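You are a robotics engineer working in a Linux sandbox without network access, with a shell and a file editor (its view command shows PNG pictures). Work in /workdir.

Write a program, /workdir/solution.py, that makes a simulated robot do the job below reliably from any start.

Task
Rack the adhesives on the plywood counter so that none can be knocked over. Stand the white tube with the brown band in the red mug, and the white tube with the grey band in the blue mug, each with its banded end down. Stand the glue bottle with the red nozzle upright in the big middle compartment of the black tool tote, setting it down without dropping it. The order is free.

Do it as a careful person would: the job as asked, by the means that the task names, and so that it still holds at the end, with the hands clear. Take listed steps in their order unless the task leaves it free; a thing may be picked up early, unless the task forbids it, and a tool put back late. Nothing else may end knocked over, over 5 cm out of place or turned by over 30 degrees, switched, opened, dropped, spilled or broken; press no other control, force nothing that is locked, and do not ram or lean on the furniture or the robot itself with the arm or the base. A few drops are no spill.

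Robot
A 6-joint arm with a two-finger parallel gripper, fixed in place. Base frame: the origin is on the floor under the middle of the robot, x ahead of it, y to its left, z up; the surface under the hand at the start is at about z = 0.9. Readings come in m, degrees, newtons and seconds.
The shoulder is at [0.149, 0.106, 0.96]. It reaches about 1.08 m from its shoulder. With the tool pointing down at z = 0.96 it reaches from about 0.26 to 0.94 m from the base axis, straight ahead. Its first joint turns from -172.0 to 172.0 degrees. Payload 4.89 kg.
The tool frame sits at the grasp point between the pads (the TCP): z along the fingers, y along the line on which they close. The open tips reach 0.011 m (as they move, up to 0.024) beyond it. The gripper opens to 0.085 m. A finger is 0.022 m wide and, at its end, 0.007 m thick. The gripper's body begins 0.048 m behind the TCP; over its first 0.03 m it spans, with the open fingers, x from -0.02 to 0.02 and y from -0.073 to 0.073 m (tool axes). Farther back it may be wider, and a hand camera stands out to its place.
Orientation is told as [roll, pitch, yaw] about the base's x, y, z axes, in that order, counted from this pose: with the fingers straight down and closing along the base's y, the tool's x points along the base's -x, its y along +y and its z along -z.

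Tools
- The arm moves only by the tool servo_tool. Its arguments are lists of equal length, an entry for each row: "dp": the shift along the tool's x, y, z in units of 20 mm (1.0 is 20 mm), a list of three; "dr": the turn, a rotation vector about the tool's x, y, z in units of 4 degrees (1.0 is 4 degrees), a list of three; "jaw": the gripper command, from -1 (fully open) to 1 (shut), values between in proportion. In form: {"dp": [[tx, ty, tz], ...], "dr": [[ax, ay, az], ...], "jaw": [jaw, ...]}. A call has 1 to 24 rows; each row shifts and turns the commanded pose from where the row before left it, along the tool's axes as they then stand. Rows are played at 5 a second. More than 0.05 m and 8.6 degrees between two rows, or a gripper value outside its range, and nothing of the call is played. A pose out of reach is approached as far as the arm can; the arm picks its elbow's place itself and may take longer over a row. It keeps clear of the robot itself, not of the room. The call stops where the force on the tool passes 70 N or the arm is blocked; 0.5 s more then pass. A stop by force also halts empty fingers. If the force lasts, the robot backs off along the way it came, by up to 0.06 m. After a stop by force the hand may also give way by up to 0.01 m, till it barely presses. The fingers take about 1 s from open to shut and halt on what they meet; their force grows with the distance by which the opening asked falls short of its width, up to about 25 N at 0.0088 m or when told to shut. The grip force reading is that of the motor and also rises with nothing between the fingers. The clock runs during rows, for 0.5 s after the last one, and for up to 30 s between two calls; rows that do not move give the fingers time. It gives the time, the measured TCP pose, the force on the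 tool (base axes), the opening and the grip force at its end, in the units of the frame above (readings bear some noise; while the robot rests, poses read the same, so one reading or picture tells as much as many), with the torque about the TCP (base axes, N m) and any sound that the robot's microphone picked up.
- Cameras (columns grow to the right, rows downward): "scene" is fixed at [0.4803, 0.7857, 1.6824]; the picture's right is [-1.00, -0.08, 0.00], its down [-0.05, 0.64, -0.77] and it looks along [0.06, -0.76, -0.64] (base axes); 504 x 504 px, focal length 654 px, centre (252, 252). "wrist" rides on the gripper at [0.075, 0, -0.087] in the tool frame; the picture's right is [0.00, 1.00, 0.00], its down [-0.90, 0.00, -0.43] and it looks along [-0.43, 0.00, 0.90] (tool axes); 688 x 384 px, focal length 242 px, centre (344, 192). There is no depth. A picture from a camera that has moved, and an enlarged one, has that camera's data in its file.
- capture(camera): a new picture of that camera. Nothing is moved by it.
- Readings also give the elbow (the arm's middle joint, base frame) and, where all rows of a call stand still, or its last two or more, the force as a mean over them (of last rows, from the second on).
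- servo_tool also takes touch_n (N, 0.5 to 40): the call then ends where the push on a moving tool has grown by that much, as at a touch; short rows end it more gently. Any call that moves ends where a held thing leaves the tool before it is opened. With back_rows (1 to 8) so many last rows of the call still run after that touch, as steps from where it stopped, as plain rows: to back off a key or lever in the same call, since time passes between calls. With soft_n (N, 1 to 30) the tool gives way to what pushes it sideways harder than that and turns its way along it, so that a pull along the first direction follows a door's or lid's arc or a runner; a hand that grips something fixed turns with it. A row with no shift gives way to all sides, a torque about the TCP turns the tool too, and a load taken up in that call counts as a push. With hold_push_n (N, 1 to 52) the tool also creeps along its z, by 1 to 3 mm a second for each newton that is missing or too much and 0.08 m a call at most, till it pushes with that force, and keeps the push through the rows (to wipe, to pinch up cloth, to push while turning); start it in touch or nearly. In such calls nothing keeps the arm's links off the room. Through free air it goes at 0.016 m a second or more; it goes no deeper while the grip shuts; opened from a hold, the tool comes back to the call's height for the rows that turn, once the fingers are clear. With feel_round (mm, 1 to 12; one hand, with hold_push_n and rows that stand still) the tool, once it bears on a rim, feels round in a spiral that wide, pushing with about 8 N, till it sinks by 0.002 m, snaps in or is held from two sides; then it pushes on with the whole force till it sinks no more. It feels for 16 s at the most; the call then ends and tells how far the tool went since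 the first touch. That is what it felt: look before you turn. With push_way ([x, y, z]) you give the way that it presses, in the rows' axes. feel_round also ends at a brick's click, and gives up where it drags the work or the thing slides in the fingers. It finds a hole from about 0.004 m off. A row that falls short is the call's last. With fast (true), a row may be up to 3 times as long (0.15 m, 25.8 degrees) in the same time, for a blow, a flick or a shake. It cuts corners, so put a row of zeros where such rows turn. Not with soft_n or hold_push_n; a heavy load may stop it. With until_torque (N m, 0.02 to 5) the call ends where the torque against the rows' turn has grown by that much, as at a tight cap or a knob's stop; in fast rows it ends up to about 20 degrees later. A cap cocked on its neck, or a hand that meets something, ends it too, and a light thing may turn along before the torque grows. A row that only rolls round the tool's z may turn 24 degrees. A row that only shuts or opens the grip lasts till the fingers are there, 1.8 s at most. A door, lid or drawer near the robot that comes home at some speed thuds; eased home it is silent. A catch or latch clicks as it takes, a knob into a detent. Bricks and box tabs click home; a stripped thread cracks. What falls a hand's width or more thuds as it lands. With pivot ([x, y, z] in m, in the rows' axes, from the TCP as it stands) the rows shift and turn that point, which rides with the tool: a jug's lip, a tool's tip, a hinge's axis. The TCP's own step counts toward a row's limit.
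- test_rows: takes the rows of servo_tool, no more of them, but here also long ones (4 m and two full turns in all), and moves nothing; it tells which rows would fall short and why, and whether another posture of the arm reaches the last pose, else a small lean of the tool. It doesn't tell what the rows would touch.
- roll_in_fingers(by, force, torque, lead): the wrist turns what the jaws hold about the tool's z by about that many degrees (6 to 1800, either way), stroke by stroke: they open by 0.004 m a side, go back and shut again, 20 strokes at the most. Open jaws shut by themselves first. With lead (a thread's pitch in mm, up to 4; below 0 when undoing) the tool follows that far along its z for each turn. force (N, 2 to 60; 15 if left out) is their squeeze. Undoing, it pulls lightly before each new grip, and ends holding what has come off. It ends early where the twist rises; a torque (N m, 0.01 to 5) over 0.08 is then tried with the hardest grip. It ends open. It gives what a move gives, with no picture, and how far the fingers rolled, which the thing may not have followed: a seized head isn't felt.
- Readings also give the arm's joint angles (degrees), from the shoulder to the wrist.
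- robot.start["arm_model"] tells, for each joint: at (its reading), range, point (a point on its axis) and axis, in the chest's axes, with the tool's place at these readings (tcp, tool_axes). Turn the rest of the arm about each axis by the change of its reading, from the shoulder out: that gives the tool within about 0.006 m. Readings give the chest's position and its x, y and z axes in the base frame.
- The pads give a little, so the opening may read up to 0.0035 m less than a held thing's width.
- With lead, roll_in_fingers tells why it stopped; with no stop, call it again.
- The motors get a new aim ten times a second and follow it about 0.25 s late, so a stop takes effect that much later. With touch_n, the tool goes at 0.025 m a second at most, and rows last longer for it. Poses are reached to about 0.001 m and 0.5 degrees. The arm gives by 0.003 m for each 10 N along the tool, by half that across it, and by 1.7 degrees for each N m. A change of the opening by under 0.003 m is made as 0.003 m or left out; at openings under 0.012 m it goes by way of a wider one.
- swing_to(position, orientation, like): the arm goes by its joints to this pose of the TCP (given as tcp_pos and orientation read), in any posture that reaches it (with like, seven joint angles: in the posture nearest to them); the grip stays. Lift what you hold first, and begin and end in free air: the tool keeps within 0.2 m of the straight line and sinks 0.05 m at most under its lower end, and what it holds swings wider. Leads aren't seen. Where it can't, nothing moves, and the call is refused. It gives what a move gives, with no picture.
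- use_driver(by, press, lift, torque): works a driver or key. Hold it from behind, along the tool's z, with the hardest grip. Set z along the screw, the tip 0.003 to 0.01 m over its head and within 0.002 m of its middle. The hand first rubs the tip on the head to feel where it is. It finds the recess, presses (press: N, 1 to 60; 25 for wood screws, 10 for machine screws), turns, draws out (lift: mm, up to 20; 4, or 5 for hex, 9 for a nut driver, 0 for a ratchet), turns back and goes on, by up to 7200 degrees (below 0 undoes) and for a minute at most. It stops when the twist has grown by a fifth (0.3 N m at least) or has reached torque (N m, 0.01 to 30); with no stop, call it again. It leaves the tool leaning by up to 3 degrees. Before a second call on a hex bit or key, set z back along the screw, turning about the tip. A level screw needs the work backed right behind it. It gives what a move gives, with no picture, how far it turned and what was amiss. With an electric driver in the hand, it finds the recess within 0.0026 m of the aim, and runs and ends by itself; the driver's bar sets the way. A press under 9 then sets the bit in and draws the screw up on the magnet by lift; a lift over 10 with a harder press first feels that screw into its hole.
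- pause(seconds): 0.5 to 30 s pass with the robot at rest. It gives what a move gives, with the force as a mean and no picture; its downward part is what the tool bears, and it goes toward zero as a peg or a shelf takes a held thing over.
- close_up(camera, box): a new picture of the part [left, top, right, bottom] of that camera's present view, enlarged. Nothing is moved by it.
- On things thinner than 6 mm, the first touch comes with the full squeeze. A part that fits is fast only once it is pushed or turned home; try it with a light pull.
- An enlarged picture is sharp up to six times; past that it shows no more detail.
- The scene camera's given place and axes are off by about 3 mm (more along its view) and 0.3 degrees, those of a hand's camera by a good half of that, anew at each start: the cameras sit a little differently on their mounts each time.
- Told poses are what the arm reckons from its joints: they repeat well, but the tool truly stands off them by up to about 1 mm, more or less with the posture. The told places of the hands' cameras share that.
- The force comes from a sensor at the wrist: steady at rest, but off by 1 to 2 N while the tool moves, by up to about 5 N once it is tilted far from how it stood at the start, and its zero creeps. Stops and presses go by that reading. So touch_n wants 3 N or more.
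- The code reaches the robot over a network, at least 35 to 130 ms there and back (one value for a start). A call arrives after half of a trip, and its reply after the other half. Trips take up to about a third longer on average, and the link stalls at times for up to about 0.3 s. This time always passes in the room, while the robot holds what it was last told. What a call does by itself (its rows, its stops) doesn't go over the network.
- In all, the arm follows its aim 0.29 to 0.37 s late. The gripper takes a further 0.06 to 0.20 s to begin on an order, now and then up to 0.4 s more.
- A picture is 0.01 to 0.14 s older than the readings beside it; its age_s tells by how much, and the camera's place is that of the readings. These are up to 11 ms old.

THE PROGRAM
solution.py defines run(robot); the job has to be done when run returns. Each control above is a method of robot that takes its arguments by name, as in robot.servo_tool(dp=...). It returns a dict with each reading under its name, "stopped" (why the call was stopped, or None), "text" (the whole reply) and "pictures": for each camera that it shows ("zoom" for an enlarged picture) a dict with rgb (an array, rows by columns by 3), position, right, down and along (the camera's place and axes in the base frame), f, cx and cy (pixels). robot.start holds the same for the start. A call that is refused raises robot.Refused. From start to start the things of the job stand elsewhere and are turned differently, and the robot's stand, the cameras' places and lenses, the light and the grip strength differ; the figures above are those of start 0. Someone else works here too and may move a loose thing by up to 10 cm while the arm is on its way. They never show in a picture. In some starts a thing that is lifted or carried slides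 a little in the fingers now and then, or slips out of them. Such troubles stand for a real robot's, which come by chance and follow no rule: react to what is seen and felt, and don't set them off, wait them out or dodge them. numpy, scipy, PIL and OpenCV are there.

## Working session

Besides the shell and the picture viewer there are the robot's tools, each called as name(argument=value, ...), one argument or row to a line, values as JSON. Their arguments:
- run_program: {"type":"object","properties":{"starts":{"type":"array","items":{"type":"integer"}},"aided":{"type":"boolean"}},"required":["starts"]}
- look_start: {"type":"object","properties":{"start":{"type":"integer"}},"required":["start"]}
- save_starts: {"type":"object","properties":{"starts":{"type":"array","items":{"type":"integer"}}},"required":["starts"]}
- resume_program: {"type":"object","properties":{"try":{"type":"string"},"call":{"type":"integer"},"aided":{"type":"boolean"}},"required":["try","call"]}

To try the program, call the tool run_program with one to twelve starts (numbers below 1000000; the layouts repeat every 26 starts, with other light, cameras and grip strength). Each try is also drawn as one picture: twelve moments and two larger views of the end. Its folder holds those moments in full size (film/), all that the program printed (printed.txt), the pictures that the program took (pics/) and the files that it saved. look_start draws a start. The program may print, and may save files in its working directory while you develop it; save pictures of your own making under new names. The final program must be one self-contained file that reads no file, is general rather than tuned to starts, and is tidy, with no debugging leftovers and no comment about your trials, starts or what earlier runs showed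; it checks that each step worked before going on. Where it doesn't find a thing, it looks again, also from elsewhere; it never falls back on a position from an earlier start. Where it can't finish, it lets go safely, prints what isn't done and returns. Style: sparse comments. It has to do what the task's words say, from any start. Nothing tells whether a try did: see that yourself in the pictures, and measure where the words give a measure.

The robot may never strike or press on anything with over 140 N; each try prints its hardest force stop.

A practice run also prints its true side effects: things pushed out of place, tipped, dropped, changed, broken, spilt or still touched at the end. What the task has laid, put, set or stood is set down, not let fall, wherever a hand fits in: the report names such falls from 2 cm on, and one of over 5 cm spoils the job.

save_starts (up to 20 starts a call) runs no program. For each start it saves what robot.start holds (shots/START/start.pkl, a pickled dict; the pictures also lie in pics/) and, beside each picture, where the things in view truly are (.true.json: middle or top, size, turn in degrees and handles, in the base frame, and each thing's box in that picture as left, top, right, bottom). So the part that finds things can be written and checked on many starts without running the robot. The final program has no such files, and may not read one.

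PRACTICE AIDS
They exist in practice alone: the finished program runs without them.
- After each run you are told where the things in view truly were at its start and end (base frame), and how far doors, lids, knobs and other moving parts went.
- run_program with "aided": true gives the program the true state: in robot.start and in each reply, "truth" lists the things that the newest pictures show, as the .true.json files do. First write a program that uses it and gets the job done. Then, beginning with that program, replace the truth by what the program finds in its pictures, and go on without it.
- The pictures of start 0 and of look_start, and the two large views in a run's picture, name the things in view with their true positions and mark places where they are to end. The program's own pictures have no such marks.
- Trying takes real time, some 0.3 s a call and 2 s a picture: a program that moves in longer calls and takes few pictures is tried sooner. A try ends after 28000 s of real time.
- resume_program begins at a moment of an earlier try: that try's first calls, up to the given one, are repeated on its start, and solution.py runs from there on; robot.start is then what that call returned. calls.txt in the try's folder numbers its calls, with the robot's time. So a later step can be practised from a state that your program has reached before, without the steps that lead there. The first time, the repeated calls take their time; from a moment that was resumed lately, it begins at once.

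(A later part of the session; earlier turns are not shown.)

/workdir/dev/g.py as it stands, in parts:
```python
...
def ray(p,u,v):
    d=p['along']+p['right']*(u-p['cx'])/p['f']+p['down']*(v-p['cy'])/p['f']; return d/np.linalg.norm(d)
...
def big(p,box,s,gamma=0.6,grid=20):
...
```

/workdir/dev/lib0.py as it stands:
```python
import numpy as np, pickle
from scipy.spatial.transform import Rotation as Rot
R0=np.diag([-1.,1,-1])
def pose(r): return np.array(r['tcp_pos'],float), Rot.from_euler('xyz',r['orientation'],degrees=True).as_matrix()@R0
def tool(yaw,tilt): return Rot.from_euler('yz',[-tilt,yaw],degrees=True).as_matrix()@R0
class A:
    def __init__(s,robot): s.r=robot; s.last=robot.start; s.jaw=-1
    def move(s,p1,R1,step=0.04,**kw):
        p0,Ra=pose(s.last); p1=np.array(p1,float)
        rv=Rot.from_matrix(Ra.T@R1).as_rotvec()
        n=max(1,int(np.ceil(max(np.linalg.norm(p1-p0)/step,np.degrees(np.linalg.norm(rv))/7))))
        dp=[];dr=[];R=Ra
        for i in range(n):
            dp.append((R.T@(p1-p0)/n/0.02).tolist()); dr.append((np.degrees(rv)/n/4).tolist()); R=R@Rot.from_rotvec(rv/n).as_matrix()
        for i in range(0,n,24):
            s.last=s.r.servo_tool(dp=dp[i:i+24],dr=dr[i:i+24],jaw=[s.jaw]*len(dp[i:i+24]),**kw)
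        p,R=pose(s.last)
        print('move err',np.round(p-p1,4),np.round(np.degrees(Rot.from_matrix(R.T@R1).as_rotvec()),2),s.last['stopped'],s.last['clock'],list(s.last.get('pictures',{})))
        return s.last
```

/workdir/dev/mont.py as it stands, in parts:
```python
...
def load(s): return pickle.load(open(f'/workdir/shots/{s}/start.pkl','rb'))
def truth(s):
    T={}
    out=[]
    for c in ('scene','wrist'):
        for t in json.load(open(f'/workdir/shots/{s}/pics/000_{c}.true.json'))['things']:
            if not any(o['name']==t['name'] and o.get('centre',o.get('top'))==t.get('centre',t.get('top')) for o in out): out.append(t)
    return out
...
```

View /workdir/runs/004_start24/pics/000_wrist.png

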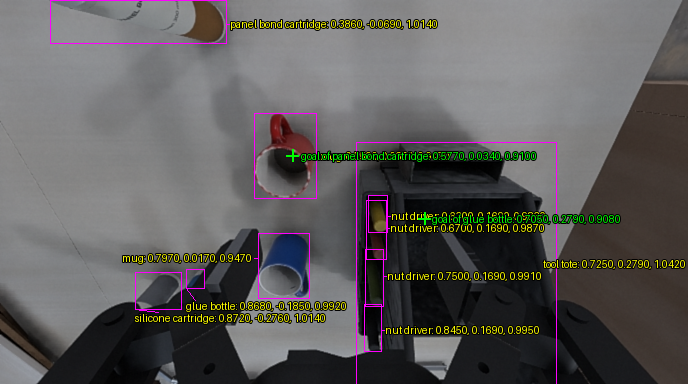

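View /workdir/runs/003_start14/film.png

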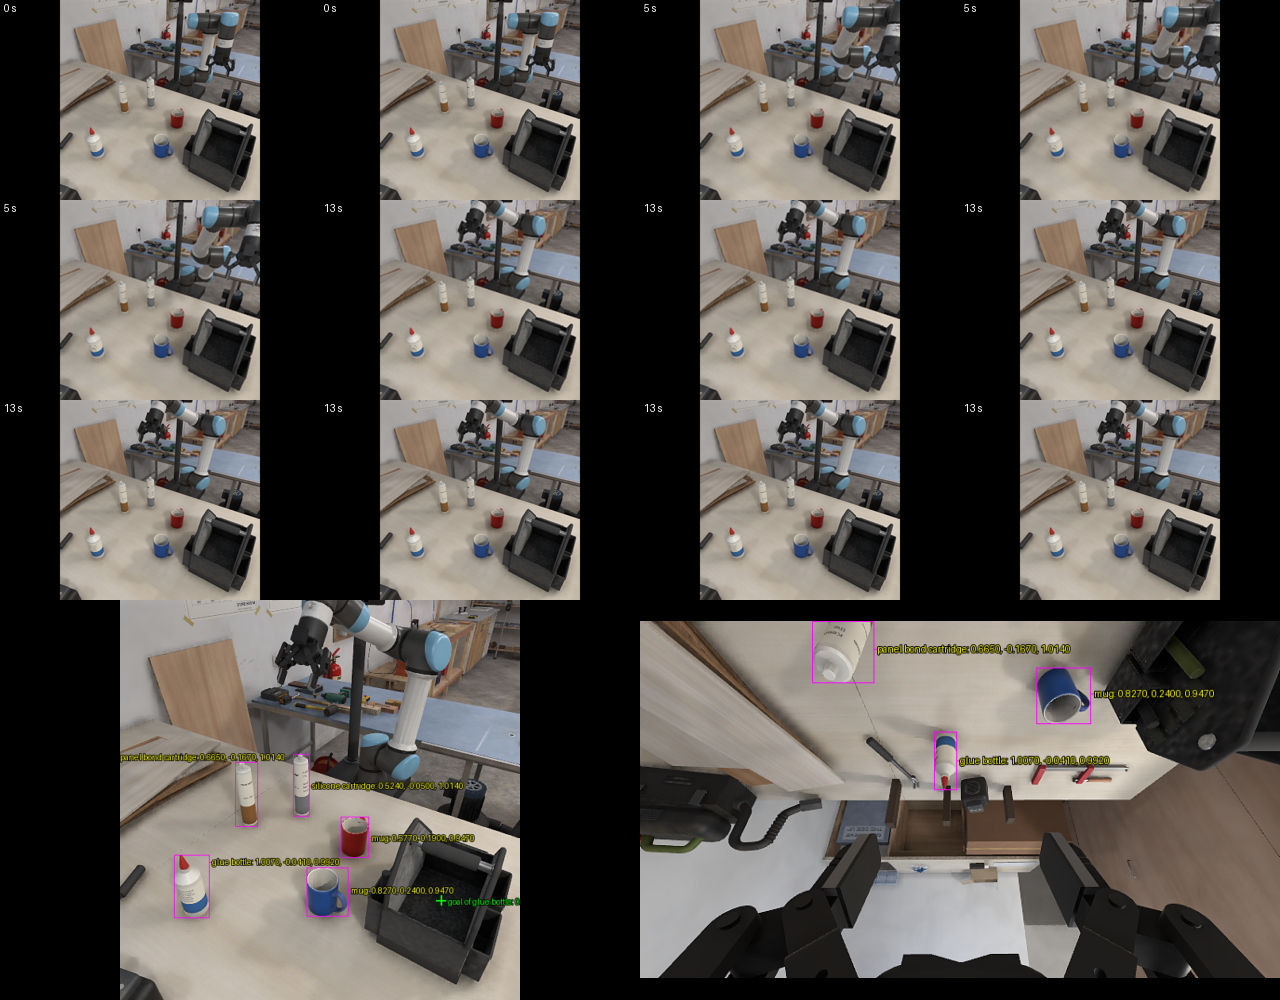

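```bash
cd /workdir; cat dev/lib0.py > solution.py; cat >> solution.py <<'E'
def proj(p,X):
    d=np.asarray(X,float)-p['position']; z=d@p['along']
    return np.stack([p['cx']+p['f']*(d@p['right'])/z,p['cy']+p['f']*(d@p['down'])/z],-1)
def run(robot):
    a=A(robot); P=[]; S=robot.start['pictures']['scene']
    def zoom(X,half):
        u,v=proj(S,X); h=half*S['f']/((np.array(X)-S['position'])@S['along'])
        u=np.clip(u,h,504-h); v=np.clip(v,h,504-h)
        r=robot.close_up(camera='scene',box=[int(u-h),int(v-h),int(u+h),int(v+h)]); p=r['pictures']['zoom']; p['X']=X; p['pose']=pose(a.last); P.append(p)
    for t in robot.start['truth']:
        if 'centre' in t and t['name'][:3] not in('nut','too'): zoom(t['centre'],0.13)
    p,R=pose(a.last)
    a.move([0.6,-0.05,1.25],R); zoom([0.6,-0.05,1.33],0.16)
    a.move([0.6,-0.05,1.25],tool(-75,0)); zoom([0.6,-0.05,1.33],0.16)
    a.move([0.6,-0.05,1.25],tool(-150,0)); zoom([0.6,-0.05,1.33],0.16)
    a.move([0.6,-0.05,1.25],tool(15,0))
    for j in (-0.5,0,0.3,0.9):
        r=robot.servo_tool(dp=[[0,0,0]],dr=[[0,0,0]],jaw=[j]); print(j,r['grip_width'],r['grasp_force'],r['clock'])
        zoom([0.6,-0.05,1.33],0.16); P.append(robot.capture(camera='wrist')['pictures']['wrist'])
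    pickle.dump(P,open('P.pkl','wb'))
E
```

```text
(no output)
```

run_program(
  starts=[16],
  aided=true,
)

```text
start 16: the program ran to its end; ended at 22 s after 24 calls; force stops 0; side effects: none; picture: runs/005_start16/film.png
truly, at the start (base frame, m): panel bond cartridge middle [0.613, -0.527, 1.014], turned -145.0 degrees; mug middle [0.54, 0.025, 0.947], turned 22.0 degrees; silicone cartridge middle [0.561, -0.215, 1.014], turned 7.0 degrees; mug middle [0.963, -0.067, 0.947], turned -35.0 degrees; glue bottle middle [1.035, -0.205, 0.992], turned -30.0 degrees; nut driver middle [0.73, 0.119, 0.983], turned 0.0 degrees; nut driver middle [0.77, 0.119, 0.987], turned 0.0 degrees; nut driver middle [0.85, 0.119, 0.991], turned 0.0 degrees; tool tote middle [0.825, 0.229, 1.042], turned 0.0 degrees
truly, at the end (base frame, m): panel bond cartridge middle [0.613, -0.527, 1.014], turned -145.0 degrees; mug middle [0.54, 0.025, 0.947], turned 22.0 degrees; silicone cartridge middle [0.561, -0.215, 1.014], turned 7.0 degrees; mug middle [0.963, -0.067, 0.947], turned -35.0 degrees; glue bottle middle [1.035, -0.205, 0.992], turned -30.0 degrees; nut driver middle [0.73, 0.119, 0.983], turned 0.0 degrees; nut driver middle [0.77, 0.119, 0.987], turned 0.0 degrees; nut driver middle [0.85, 0.119, 0.991], turned 0.0 degrees
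move err [-0.0006  0.0001 -0.0002] [ 0.1 -0.1 -0. ] None 2.5 []
move err [ 0.0008 -0.0004  0.0001] [-0.1  0.  -0. ] None 5.7 []
move err [-0.0006  0.0003  0.0002] [-0.1 -0.  -0.1] None 8.8 []
move err [-0.0008  0.0007  0.0004] [-0.2  0.2 -0. ] None 14.6 []
-0.5 0.0643 0.0 16.0
0 0.0425 0.1 17.8
0.3 0.0305 0.1 19.5
0.9 0.0048 0.1 21.2
```

```bash
cd /workdir; python3 -c "
import sys; sys.path.insert(0,'dev')
from g import *
P=pickle.load(open('runs/005_start16/P.pkl','rb'))
Z=[p for p in P if 'X' in p]
print(len(Z))
def ticks(p,X,zs,im,s):
    for z in zs:
        u,v=proj(p,[X[0],X[1],0.9+z])*s
        cv2.line(im,(int(u-6),int(v)),(int(u+6),int(v)),(0,0,255)); cv2.putText(im,'%d'%round(z*1000),(int(u+110),int(v)+4),0,0.4,(0,0,255))
ims=[]
for i in (2,3,4):
    im=big(Z[i],(110,0,394,504),2,1,0); ims.append(im)
cv2.imwrite('dev/a.png',np.hstack(ims))
ims=[]
for p in Z[5:9]+Z[10:12]:
    im=big(p,(0,0,504,504),1.3,0.6,0); c,R=p['pose']
    for x,y,z in [(0,0,0),(0.075,0,-0.087),(0,0.073,-0.048),(0,-0.073,-0.048),(0,0,-0.142),(0,0,-0.242)]:
        u,v=proj(p,c+R@[x,y,z])*1.3; cv2.circle(im,(int(u),int(v)),3,(0,0,255),-1)
    print(p['f']/((c-p['position'])@p['along'])*1.3/1000,'px/mm')
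    ims.append(im)
cv2.imwrite('dev/b.png',np.vstack([np.hstack(ims[:3]),np.hstack(ims[3:])]))
"
```

```text
12
2.0095512697111593 px/mm
2.0119862858257385 px/mm
2.009885618486661 px/mm
2.0098910342945233 px/mm
2.0098910342945233 px/mm
2.0098910342945233 px/mm
```

View /workdir/dev/a.png

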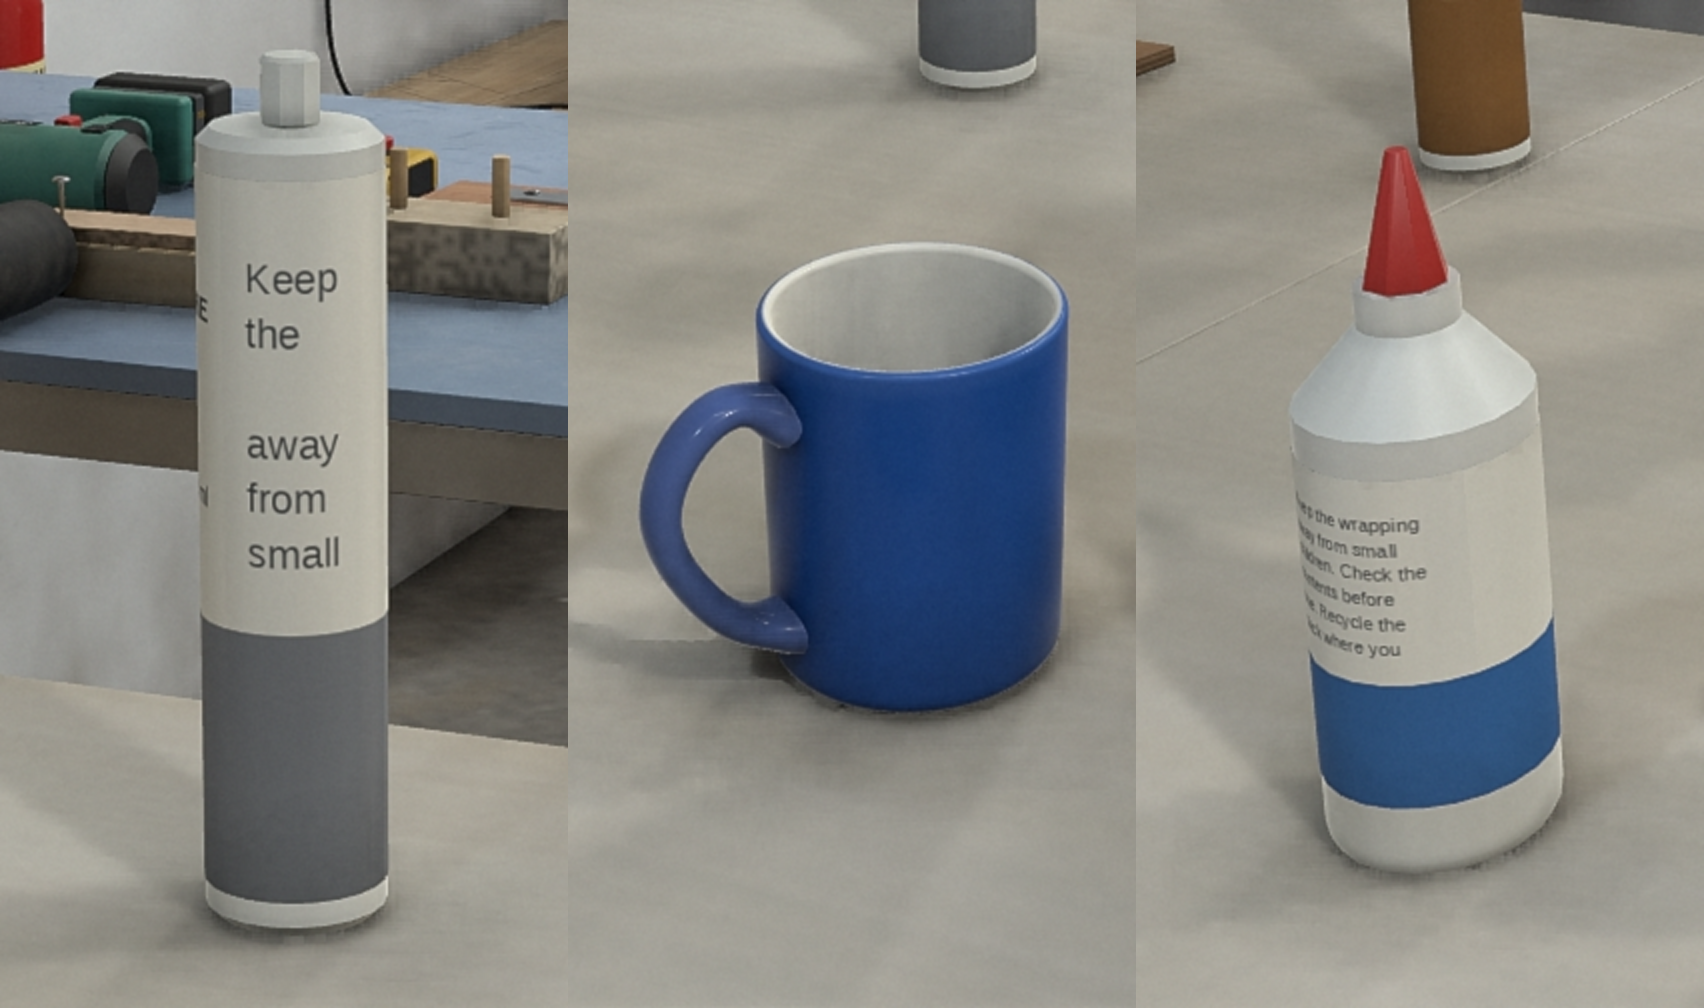

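View /workdir/dev/b.png

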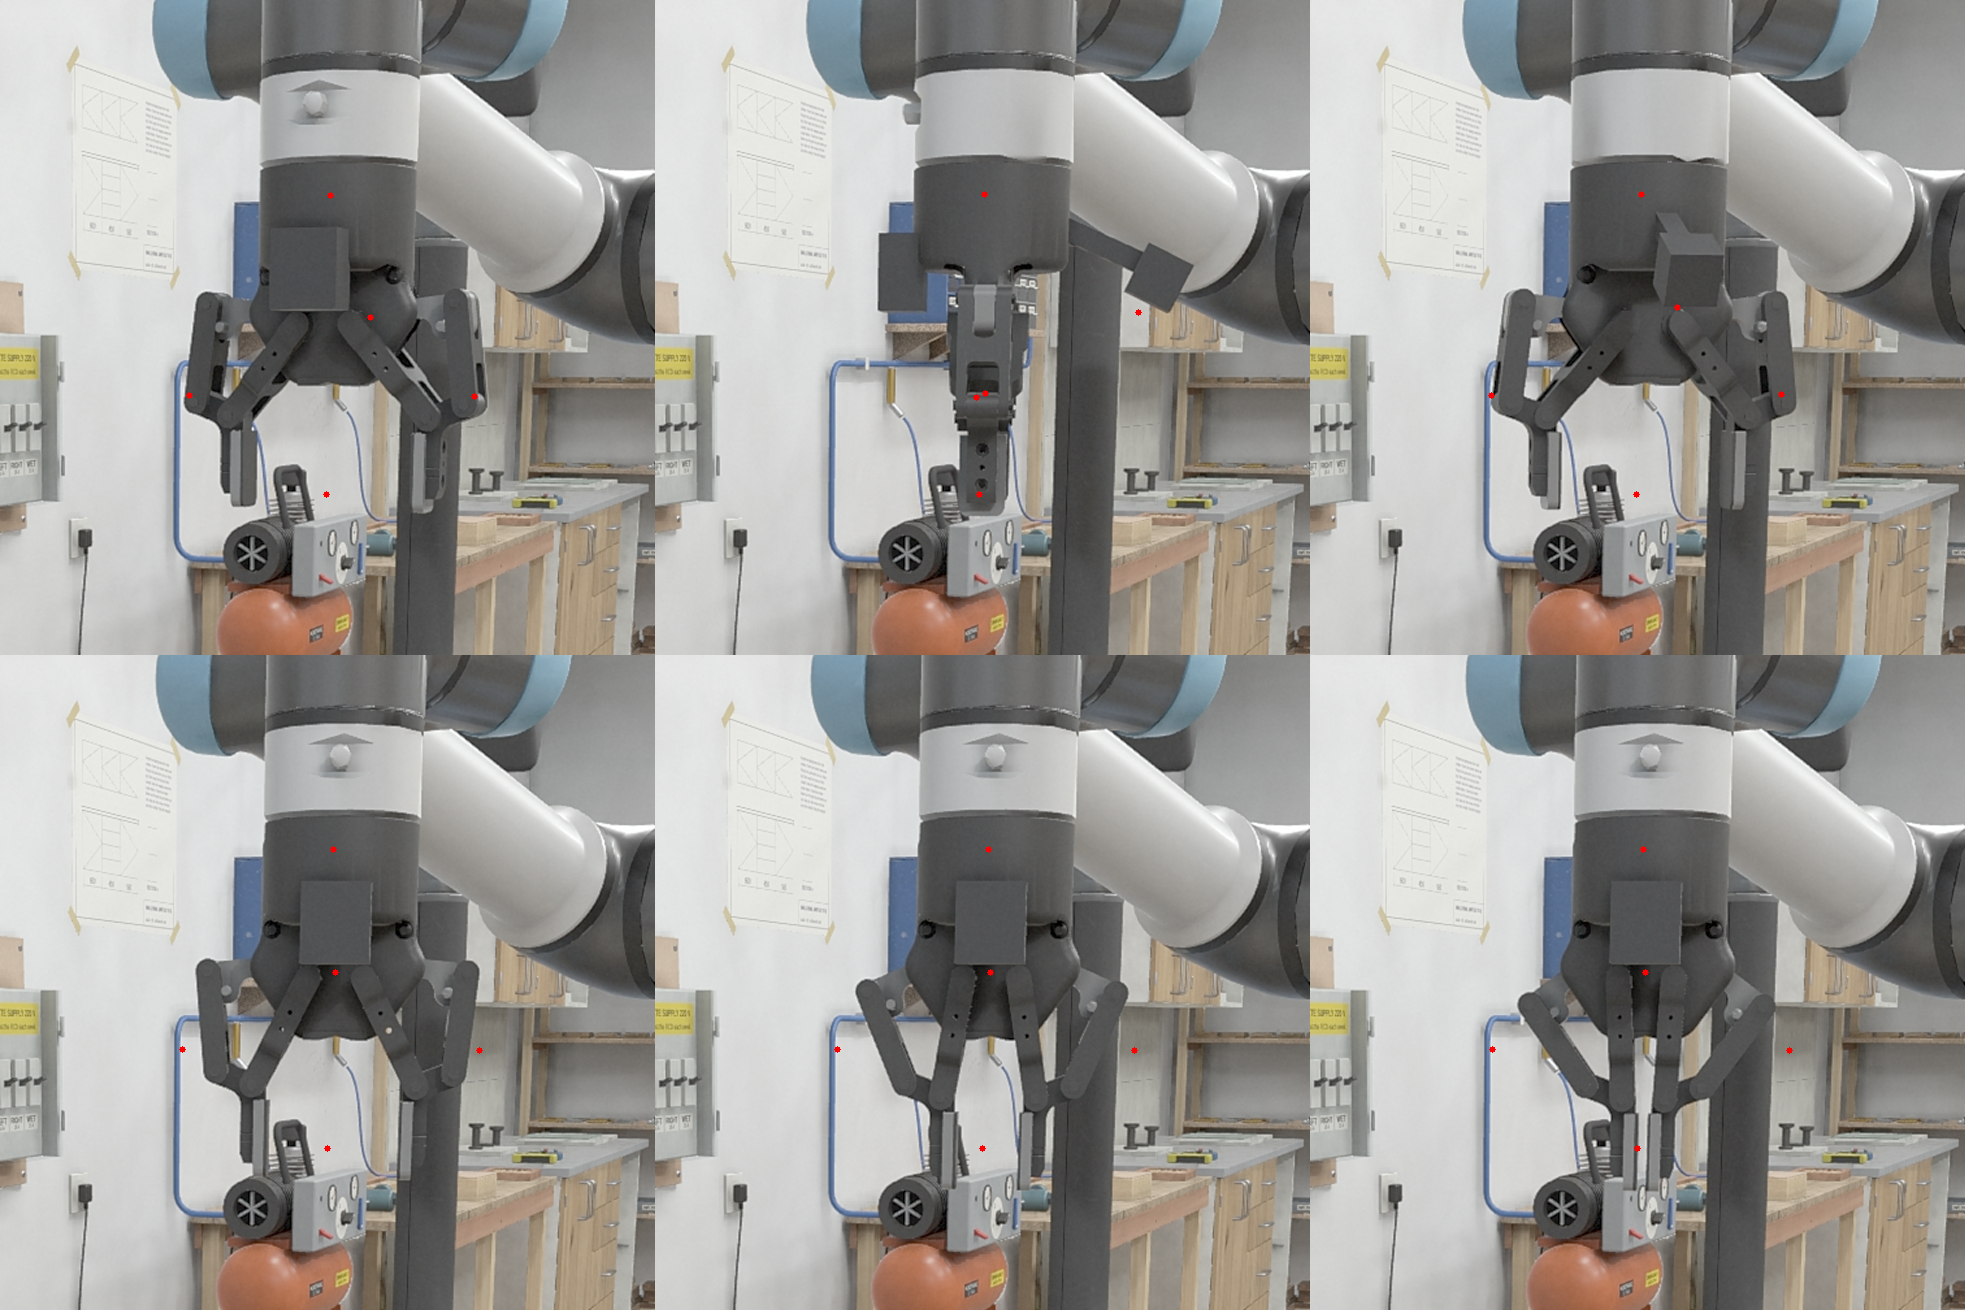

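```bash
cd /workdir; python3 -c "
import sys; sys.path.insert(0,'dev')
from g import *
from scipy.optimize import least_squares
np.set_printoptions(precision=4,suppress=True)
P=pickle.load(open('runs/005_start16/P.pkl','rb'))
Z=[p for p in P if 'X' in p]
def px(k,u,v): return 110+(u-568*k)/2,v/2
def h(k,r,u,v,sign=1):
    p=Z[2+k]; X=np.array(p['X']); d=ray(p,*px(k,u,v)); c=p['position']
    D=np.linalg.norm(X[:2]-c[:2])-sign*r
    return (c+d*D/np.linalg.norm(d[:2]))[2]-0.9
def w(k,a,b):
    p=Z[2+k]; X=np.array(p['X']); c=p['position']; D=np.linalg.norm(X[:2]-c[:2])
    A=[c+d*D/np.linalg.norm(d[:2]) for d in (ray(p,*px(k,*a)),ray(p,*px(k,*b)))]
    return np.linalg.norm((A[0]-A[1])[:2])/2,A[0][2]-0.9,A[1][2]-0.9
print('tube',[round(h(0,r,u,v),4) for r,u,v in ((.024,296,926),(.024,296,902),(.024,295,636),(.024,292,181),(.024,292,154),(.02,292,136),(.008,290,126),(.007,290,60))],w(0,(202,600),(388,600)),w(0,(261,90),(319,90)))
print('mug',[round(h(1,r,u,v),4) for r,u,v in ((.037,915,711),(.039,912,377),(.035,912,372))],h(1,.039,915,243,-1),w(1,(757,315),(1069,305)),w(1,(772,315),(1056,305)))
print('bottle',[round(h(2,r,u,v),4) for r,u,v in ((.028,1445,868),(.03,1442,806),(.03,1434,683),(.03,1418,478),(.03,1415,441),(.013,1410,335),(.013,1408,297),(0,1396,150))],w(2,(1312,670),(1555,630)),w(2,(1355,310),(1461,295)),w(2,(1364,288),(1447,280)),w(2,(1383,152),(1409,150)))
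"
```

```text
tube [np.float64(0.0086), np.float64(0.0152), np.float64(0.0869), np.float64(0.2049), np.float64(0.2117), np.float64(0.2155), np.float64(0.2159), np.float64(0.2325)] (np.float64(0.024132573650817404), np.float64(0.08988845119552258), np.float64(0.08898134422701776)) (np.float64(0.007321409029029884), np.float64(0.22375494174005672), np.float64(0.22359737305545957))
mug [np.float64(0.0114), np.float64(0.1025), np.float64(0.1019)] 0.10248654561618487 (np.float64(0.039390051544013926), np.float64(0.10240440672478812), np.float64(0.1017718741776864)) (np.float64(0.03587098250199317), np.float64(0.10214125193403178), np.float64(0.10182227299240576))
bottle [np.float64(0.0052), np.float64(0.024), np.float64(0.0584), np.float64(0.114), np.float64(0.1239), np.float64(0.1447), np.float64(0.1548), np.float64(0.1889)] (np.float64(0.030208128332910793), np.float64(0.051877559069422374), np.float64(0.051588469505755685)) (np.float64(0.012751179550746837), np.float64(0.14810796149909244), np.float64(0.14854254865639882)) (np.float64(0.00992861668509196), np.float64(0.15363517975110963), np.float64(0.15302266984234947)) (np.float64(0.0030691301938368743), np.float64(0.18876954643927524), np.float64(0.18856028991782547))
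```

```bash
cd /workdir; mkdir -p src; cat > src/a_geom.py <<'E'
"""Stands two cartridges in their mugs and a glue bottle in the tool tote.

A hand pose is (x, y, z, yaw, tilt): the fingers close along a level line and
lean by tilt toward the direction yaw. Lengths are in m, angles in radians.
"""
import itertools
from dataclasses import dataclass, field, replace

import cv2
import numpy as np
from scipy.optimize import least_squares
from scipy.spatial.transform import Rotation

rad = np.radians
COUNTER = 0.9
UP = np.array([0.0, 0.0, 1.0])
OPEN = 0.085

# Round things as stacks of (from, to, radius) along their axis.
SHAPES = {
    "tube": [(0.0, 0.208, 0.024), (0.208, 0.228, 0.007)],
    "bottle": [(0.0, 0.125, 0.03), (0.125, 0.137, 0.022), (0.137, 0.165, 0.013), (0.165, 0.185, 0.007)],
    "mug": [(0.0, 0.095, 0.039)],
}
KINDS = {"brown tube": "tube", "grey tube": "tube", "glue bottle": "bottle",
         "red mug": "mug", "blue mug": "mug", "tote": "tote"}
HOMES = {"brown tube": "red mug", "grey tube": "blue mug", "glue bottle": "tote"}
MUG_FLOOR, MUG_RIM, TOTE_FLOOR = 0.01, 0.095, 0.008

# The tote in its own frame, x from the low end to the handle's end.
TOTE_BOXES = np.array([
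    [[-0.130, -0.091, 0], [-0.119, 0.091, 0.123]],
    [[0.160, -0.091, 0], [0.174, 0.091, 0.123]],
    [[-0.172, -0.062, 0], [-0.125, 0.062, 0.105]],
    [[-0.112, 0.085, 0], [0.160, 0.131, 0.105]],
    [[-0.112, -0.131, 0], [0.162, -0.085, 0.175]],
    [[0.065, -0.085, 0.235], [0.099, 0.085, 0.269]],
])
GABLE = np.array([[-0.132, 0], [0.174, 0], [0.174, 0.195], [0.115, 0.288], [0.038, 0.288], [-0.132, 0.128]])
GABLE_Y = (0.078, 0.092)


def norm(v):
    return np.sqrt((v * v).sum(-1))


def unit(v):
    return v / np.maximum(norm(v), 1e-9)[..., None]


def wrap(angle):
    return (angle + np.pi) % (2 * np.pi) - np.pi


def heading(angle):
    return np.stack([np.cos(angle), np.sin(angle), np.zeros_like(angle)], -1)


def turn_z(angle):
    return Rotation.from_euler("z", angle).as_matrix()


def tool_axes(pose):
    cy, sy, ct, st = np.cos(pose[..., 3]), np.sin(pose[..., 3]), np.cos(pose[..., 4]), np.sin(pose[..., 4])
    x = np.stack([-ct * cy, -ct * sy, -st], -1)
    y = np.stack([-sy, cy, 0 * cy], -1)
    z = np.stack([st * cy, st * sy, -ct], -1)
    return np.stack([x, y, z], -1)


def shifted(pose, by):
    out = np.array(pose, float)
    out[..., :3] += by
    return out


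def backed(pose, by):
    return shifted(pose, -by * tool_axes(pose)[..., 2])


def between(a, b, count):
    return a + (b - a) * np.linspace(0, 1, count).reshape((-1,) + (1,) * np.ndim(a))


@dataclass
class Thing:
    name: str
    foot: np.ndarray
    axis: np.ndarray = field(default_factory=UP.copy)
    yaw: float = 0.0

    @property
    def kind(self):
        return KINDS[self.name]

    @property
    def upright(self):
        return self.axis[2] > 0.9

    def balls(self):
        """Centres and radii of balls that fill a round thing."""
        rows = [(h, r) for lo, hi, r in SHAPES[self.kind]
                for h in np.linspace(min(lo + r, (lo + hi) / 2), max(hi - r, (lo + hi) / 2), 1 + int((hi - lo) / r))]
        heights, radii = np.array(rows).T
        return self.foot + heights[:, None] * self.axis, radii

    def distance(self, points):
        rel = points - self.foot
        if self.kind == "tote":
            return tote_distance(rel @ turn_z(self.yaw))
        along = rel @ self.axis
        across = np.sqrt(np.maximum((rel * rel).sum(-1) - along ** 2, 0))
        gaps = []
        for lo, hi, radius in SHAPES[self.kind]:
            a, b = across - radius, np.maximum(lo - along, along - hi)
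            gaps.append(np.hypot(np.maximum(a, 0), np.maximum(b, 0)) + np.minimum(np.maximum(a, b), 0))
        if self.kind == "mug":
            gaps.append(norm(rel - 0.048 * heading(self.yaw) - 0.05 * UP) - 0.034)
        return np.min(gaps, 0)


def tote_distance(p):
    gaps = []
    for lo, hi in TOTE_BOXES:
        d = np.maximum(lo - p, p - hi)
        gaps.append(norm(np.maximum(d, 0)) + np.minimum(d.max(-1), 0))
    edges = unit(np.roll(GABLE, -1, 0) - GABLE)
    normals = np.stack([edges[:, 1], -edges[:, 0]], -1)
    a = (p[..., ::2] @ normals.T - (GABLE * normals).sum(-1)).max(-1)
    b = np.maximum(GABLE_Y[0] - abs(p[..., 1]), abs(p[..., 1]) - GABLE_Y[1])
    gaps.append(np.hypot(np.maximum(a, 0), np.maximum(b, 0)) + np.minimum(np.maximum(a, b), 0))
    return np.min(gaps, 0)


def hand_balls(opening):
    """Balls (x, y, z, radius) in the tool frame that cover the gripper and its camera."""
    half = opening / 2
    side = [(x, half + 0.004, z, 0.007) for x in (-0.005, 0.005) for z in (0.011, -0.008)]
    side += [(0, half + 0.018, -0.038, 0.014), (0, half / 2 + 0.037, -0.063, 0.015), (0, 0.056, -0.087, 0.015),
             (0, 0.018, -0.072, 0.022), (0, 0.022, -0.097, 0.023)]
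    middle = [(0, 0, z, 0.043) for z in (-0.135, -0.17, -0.205, -0.24, -0.275)]
    middle += [(-0.039, 0, -0.103, 0.022), (0.085, 0, -0.104, 0.021), (0.055, 0, -0.117, 0.013)]
    return np.array(side + [(x, -y, z, r) for x, y, z, r in side] + middle)


class Arm:
    """Closed-form posture and bulk of the arm, in the elbow-up posture it starts in."""

    def __init__(self, start):
        model = start["arm_model"]
        points = np.array(model["point"]) + start["chest position"]
        side = np.array(model["axis"][1])
        self.base = points[0]
        self.ranges = rad(np.array(model["range"])[[0, 1, 3, 4, 5, 6]])
        self.upper_side, self.fore_side, self.wrist_side = (points[[1, 3, 5]] - self.base) @ side
        flat = points - np.outer((points - self.base) @ side, side)
        self.upper, self.fore = norm(flat[3] - flat[1]), norm(flat[4] - flat[3])
        to_tcp = np.array(model["tcp"]) + start["chest position"] - points[5]
        self.wrist = abs(to_tcp @ np.cross(model["axis"][6], side))
        self.hand = to_tcp @ np.array(model["axis"][6])

    def posture(self, poses):
        """Spare travel of the tightest joint, and the links' balls, for each pose."""
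        axes = tool_axes(poses)
        x, z = axes[..., 0], axes[..., 2]
        centre = poses[..., :3] - self.hand * z - self.base
        radius = np.maximum(norm(centre[..., :2]), 1e-6)
        q1 = np.arctan2(centre[..., 1], centre[..., 0]) - np.arcsin(np.minimum(self.wrist_side / radius, 1))
        ahead, side = heading(q1), heading(q1 + np.pi / 2)
        link = unit(np.cross(z, side))
        wrist = centre - self.wrist * link
        r, h = (wrist * ahead).sum(-1), wrist[..., 2]
        bend = (r * r + h * h - self.upper ** 2 - self.fore ** 2) / (2 * self.upper * self.fore)
        q3 = np.arccos(np.clip(bend, -1, 1))
        q2 = np.arctan2(r, h) - np.arctan2(self.fore * np.sin(q3), self.upper + self.fore * np.cos(q3))
        q4 = q2 + q3 + np.arctan2(link[..., 2], (link * ahead).sum(-1))
        q5 = np.arccos(np.clip((z * side).sum(-1), -1, 1))
        q6 = np.arctan2((np.cross(x, link) * z).sum(-1), -(link * x).sum(-1))
        q = np.stack([q1, q2, q3, q4, q5, q6], -1)
        spare = np.minimum(q - self.ranges[:, 0], self.ranges[:, 1] - q).min(-1) - rad(10)
        spare = np.min([spare, rad(60) - abs(q5 - np.pi / 2), q2 + rad(65), rad(95) - abs(q1),
                        5 * (radius - 0.19)], 0) - np.maximum(bend - 1, 0)

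        elbow = self.upper * (ahead * np.sin(q2)[..., None] + UP * np.cos(q2)[..., None])
        tip = wrist - (self.wrist_side - self.fore_side) * side
        fore = elbow + self.fore_side * side
        balls = [(elbow * t + self.upper_side * side, 0.052) for t in np.linspace(0.25, 0.87, 6)]
        balls += [(elbow + s * side, 0.064) for s in (0.0, 0.05, 0.1, 0.15)]
        balls += [(fore + (tip - fore) * t, 0.044) for t in np.linspace(0.15, 1, 9)]
        balls += [(tip + s * side, 0.044) for s in (-0.025, 0.04, 0.08)]
        balls += [(wrist + s * link, 0.044) for s in (-0.025, 0.015, 0.055)]
        return spare, np.stack([c for c, _ in balls], -2) + self.base, np.array([r for _, r in balls])

    def bulk(self, poses, opening):
        spare, centres, radii = self.posture(poses)
        hand = hand_balls(opening)
        placed = poses[..., None, :3] + hand[:, :3] @ np.swapaxes(tool_axes(poses), -1, -2)
        return spare, np.concatenate([centres, placed], -2), np.concatenate([radii, hand[:, 3]])

    def clearance(self, poses, things, opening=OPEN, load=None, ignore=()):
        """Least gap of arm, hand and load to the things; negative out of reach.

        The load is a thing in the tool frame; it may touch what ignore names.
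        """
        spare, centres, radii = self.bulk(poses, opening)
        gap = (centres[..., 2] - radii - COUNTER).min(-1) + 0.01
        links = len(radii) - len(hand_balls(opening))
        own = centres[..., :links - 9, :]
        for k in (links, -2, -4):
            gap = np.minimum(gap, (norm(own - centres[..., k, None, :]) - radii[:links - 9] - radii[k]).min(-1))
        for thing in things:
            gap = np.minimum(gap, (thing.distance(centres) - radii).min(-1))
        if load is not None:
            local, sizes = load.balls()
            local = np.vstack([local, load.foot + 0.012 * load.axis])
            sizes = np.append(sizes, sizes[0])
            held = poses[..., None, :3] + local @ np.swapaxes(tool_axes(poses), -1, -2)
            gap = np.minimum(gap, (norm(held[..., :2] - self.base[:2]) - 0.17).min(-1))
            for thing in things:
                if thing.name not in ignore:
                    gap = np.minimum(gap, (thing.distance(held) - sizes).min(-1))
            if "counter" not in ignore:
                gap = np.minimum(gap, (held[..., 2] - sizes - COUNTER).min(-1) + 0.015)
        return np.where(spare < 0, np.minimum(gap, spare * 0.1 - 0.001), gap)
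E
cat > dev/world.py <<'E'
import sys; sys.path.insert(0,'/workdir/dev')
import numpy as np, json, pickle
from mont import load, truth
def from_truth(T,M,red=None):
    """things from truth rows; mugs come in the order red, blue"""
    W={}
    mugs=[t for t in T if t['name']=='mug']
    for t in T:
        n={'panel bond cartridge':'brown tube','silicone cartridge':'grey tube','glue bottle':'glue bottle'}.get(t['name'])
        if n: W[n]=M.Thing(n,np.array(t['centre'][:2]+[t['foot_top_z'][0]]))
        a=np.radians(t['yaw'])
        if t['name']=='tool tote':
            c=np.array(t['centre']) if 'centre' in t else np.array(t['top'])+0.02*M.heading(a)
            W['tote']=M.Thing('tote',np.array([c[0],c[1],0.9]),yaw=a)
        if t['name']=='nut driver' and t['size'][2]==0.135 and 'tote' not in W:
            c=np.array(t['centre'])+M.turn_z(a)@[0.095,0.11,0]
            W['tote']=M.Thing('tote',np.array([c[0],c[1],0.9]),yaw=a)
    for n,t in zip(('red mug','blue mug'),mugs):
        a=np.radians(t['yaw']); c=np.array(t['centre'])-0.0188*M.heading(a)
        W[n]=M.Thing(n,np.array([c[0],c[1],0.9]),yaw=a)
    return W
E
python3 - <<'E'
import sys; sys.path[:0]=['/workdir/src','/workdir/dev']
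import a_geom as M, numpy as np
from world import *
np.set_printoptions(precision=3,suppress=True)
for s in range(40):
    d=load(s); W=from_truth(truth(s),M)
    if s<3:
        A=M.Arm(d); print(vars(A)); p=np.array(d['tcp_pos']+[0,0]); sp,c,r=A.posture(p); print(sp,c[6],d['elbow'],A.clearance(p,W.values()))
    print(s,len(W),(W['tote'].foot[:2],W['tote'].yaw) if 'tote' in W else None,end='; ')
E
```

```text
{'base': array([0.06, 0.  , 0.96]), 'ranges': array([[-2.967,  2.967],
       [-1.658,  1.955],
       [ 0.035,  2.862],
       [-1.152,  4.765],
       [-2.967,  2.967],
       [-3.054,  3.054]]), 'upper_side': np.float64(0.13800864), 'fore_side': np.float64(0.007045800000000015), 'wrist_side': np.float64(0.13404186999999998), 'upper': np.float64(0.42500963331836716), 'fore': np.float64(0.39201980032712347), 'wrist': np.float64(0.09996789091199998), 'hand': np.float64(0.24201456000000002)}
0.6999098460218969 [-0.052  0.094  1.359] [-0.0469, 0.099, 1.359] 0.11617052268223672
0 5 None; {'base': array([ 0.06, -0.  ,  0.96]), 'ranges': array([[-2.967,  2.967],
       [-1.658,  1.955],
       [ 0.035,  2.862],
       [-1.152,  4.765],
       [-2.967,  2.967],
       [-3.054,  3.054]]), 'upper_side': np.float64(0.13801792), 'fore_side': np.float64(0.007039200000000003), 'wrist_side': np.float64(0.13403744000000004), 'upper': np.float64(0.4249841277330836), 'fore': np.float64(0.3920033243275979), 'wrist': np.float64(0.09999002943999998), 'hand': np.float64(0.24198238)}
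0.5785759715385799 [0.036 0.044 1.382] [0.0419, 0.0481, 1.3819] 0.12369169724920291
1 6 (array([0.775, 0.379]), np.float64(0.0)); {'base': array([0.06, 0.  , 0.96]), 'ranges': array([[-2.967,  2.967],
       [-1.658,  1.955],
       [ 0.035,  2.862],
       [-1.152,  4.765],
       [-2.967,  2.967],
       [-3.054,  3.054]]), 'upper_side': np.float64(0.13802565), 'fore_side': np.float64(0.007026550000000003), 'wrist_side': np.float64(0.13401175), 'upper': np.float64(0.42503939378515276), 'fore': np.float64(0.3919964021354389), 'wrist': np.float64(0.099950136805), 'hand': np.float64(0.24206934)}
0.6509082659226202 [0.026 0.053 1.38 ] [0.0321, 0.057, 1.38] 0.12309526942630865
2 5 None; 3 6 (array([0.725, 0.329]), np.float64(0.0)); 4 6 (array([0.675, 0.329]), np.float64(0.0)); 5 5 None; 6 6 (array([0.825, 0.279]), np.float64(0.0)); 7 6 (array([0.775, 0.329]), np.float64(0.0)); 8 6 (array([0.775, 0.329]), np.float64(0.0)); 9 6 (array([0.775, 0.379]), np.float64(0.0)); 10 5 None; 11 6 (array([0.675, 0.379]), np.float64(0.0)); 12 5 None; 13 6 (array([ 0.816, -0.139]), np.float64(-0.7853981633974483)); 14 6 (array([0.675, 0.479]), np.float64(0.0)); 15 6 (array([0.725, 0.379]), np.float64(0.0)); 16 6 (array([0.825, 0.229]), np.float64(0.0)); 17 5 None; 18 5 None; 19 6 (array([0.725, 0.329]), np.float64(0.0)); 20 5 None; 21 6 (array([0.775, 0.329]), np.float64(0.0)); 22 6 (array([0.725, 0.329]), np.float64(0.0)); 23 6 (array([0.675, 0.279]), np.float64(0.0)); 24 6 (array([0.725, 0.279]), np.float64(0.0)); 25 6 (array([0.725, 0.279]), np.float64(0.0)); 26 6 (array([0.675, 0.379]), np.float64(0.0)); 27 5 None; 28 6 (array([0.675, 0.479]), np.float64(0.0)); 29 6 (array([0.725, 0.329]), np.float64(0.0)); 30 5 None; 31 5 None; 32 5 None; 33 5 None; 34 6 (array([0.775, 0.329]), np.float64(0.0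)); 35 5 None; 36 6 (array([0.775, 0.429]), np.float64(0.0)); 37 6 (array([0.675, 0.379]), np.float64(0.0)); 38 6 (array([0.775, 0.379]), np.float64(0.0)); 39 6 (array([ 0.816, -0.139]), np.float64(-0.7853981633974483)); 
```

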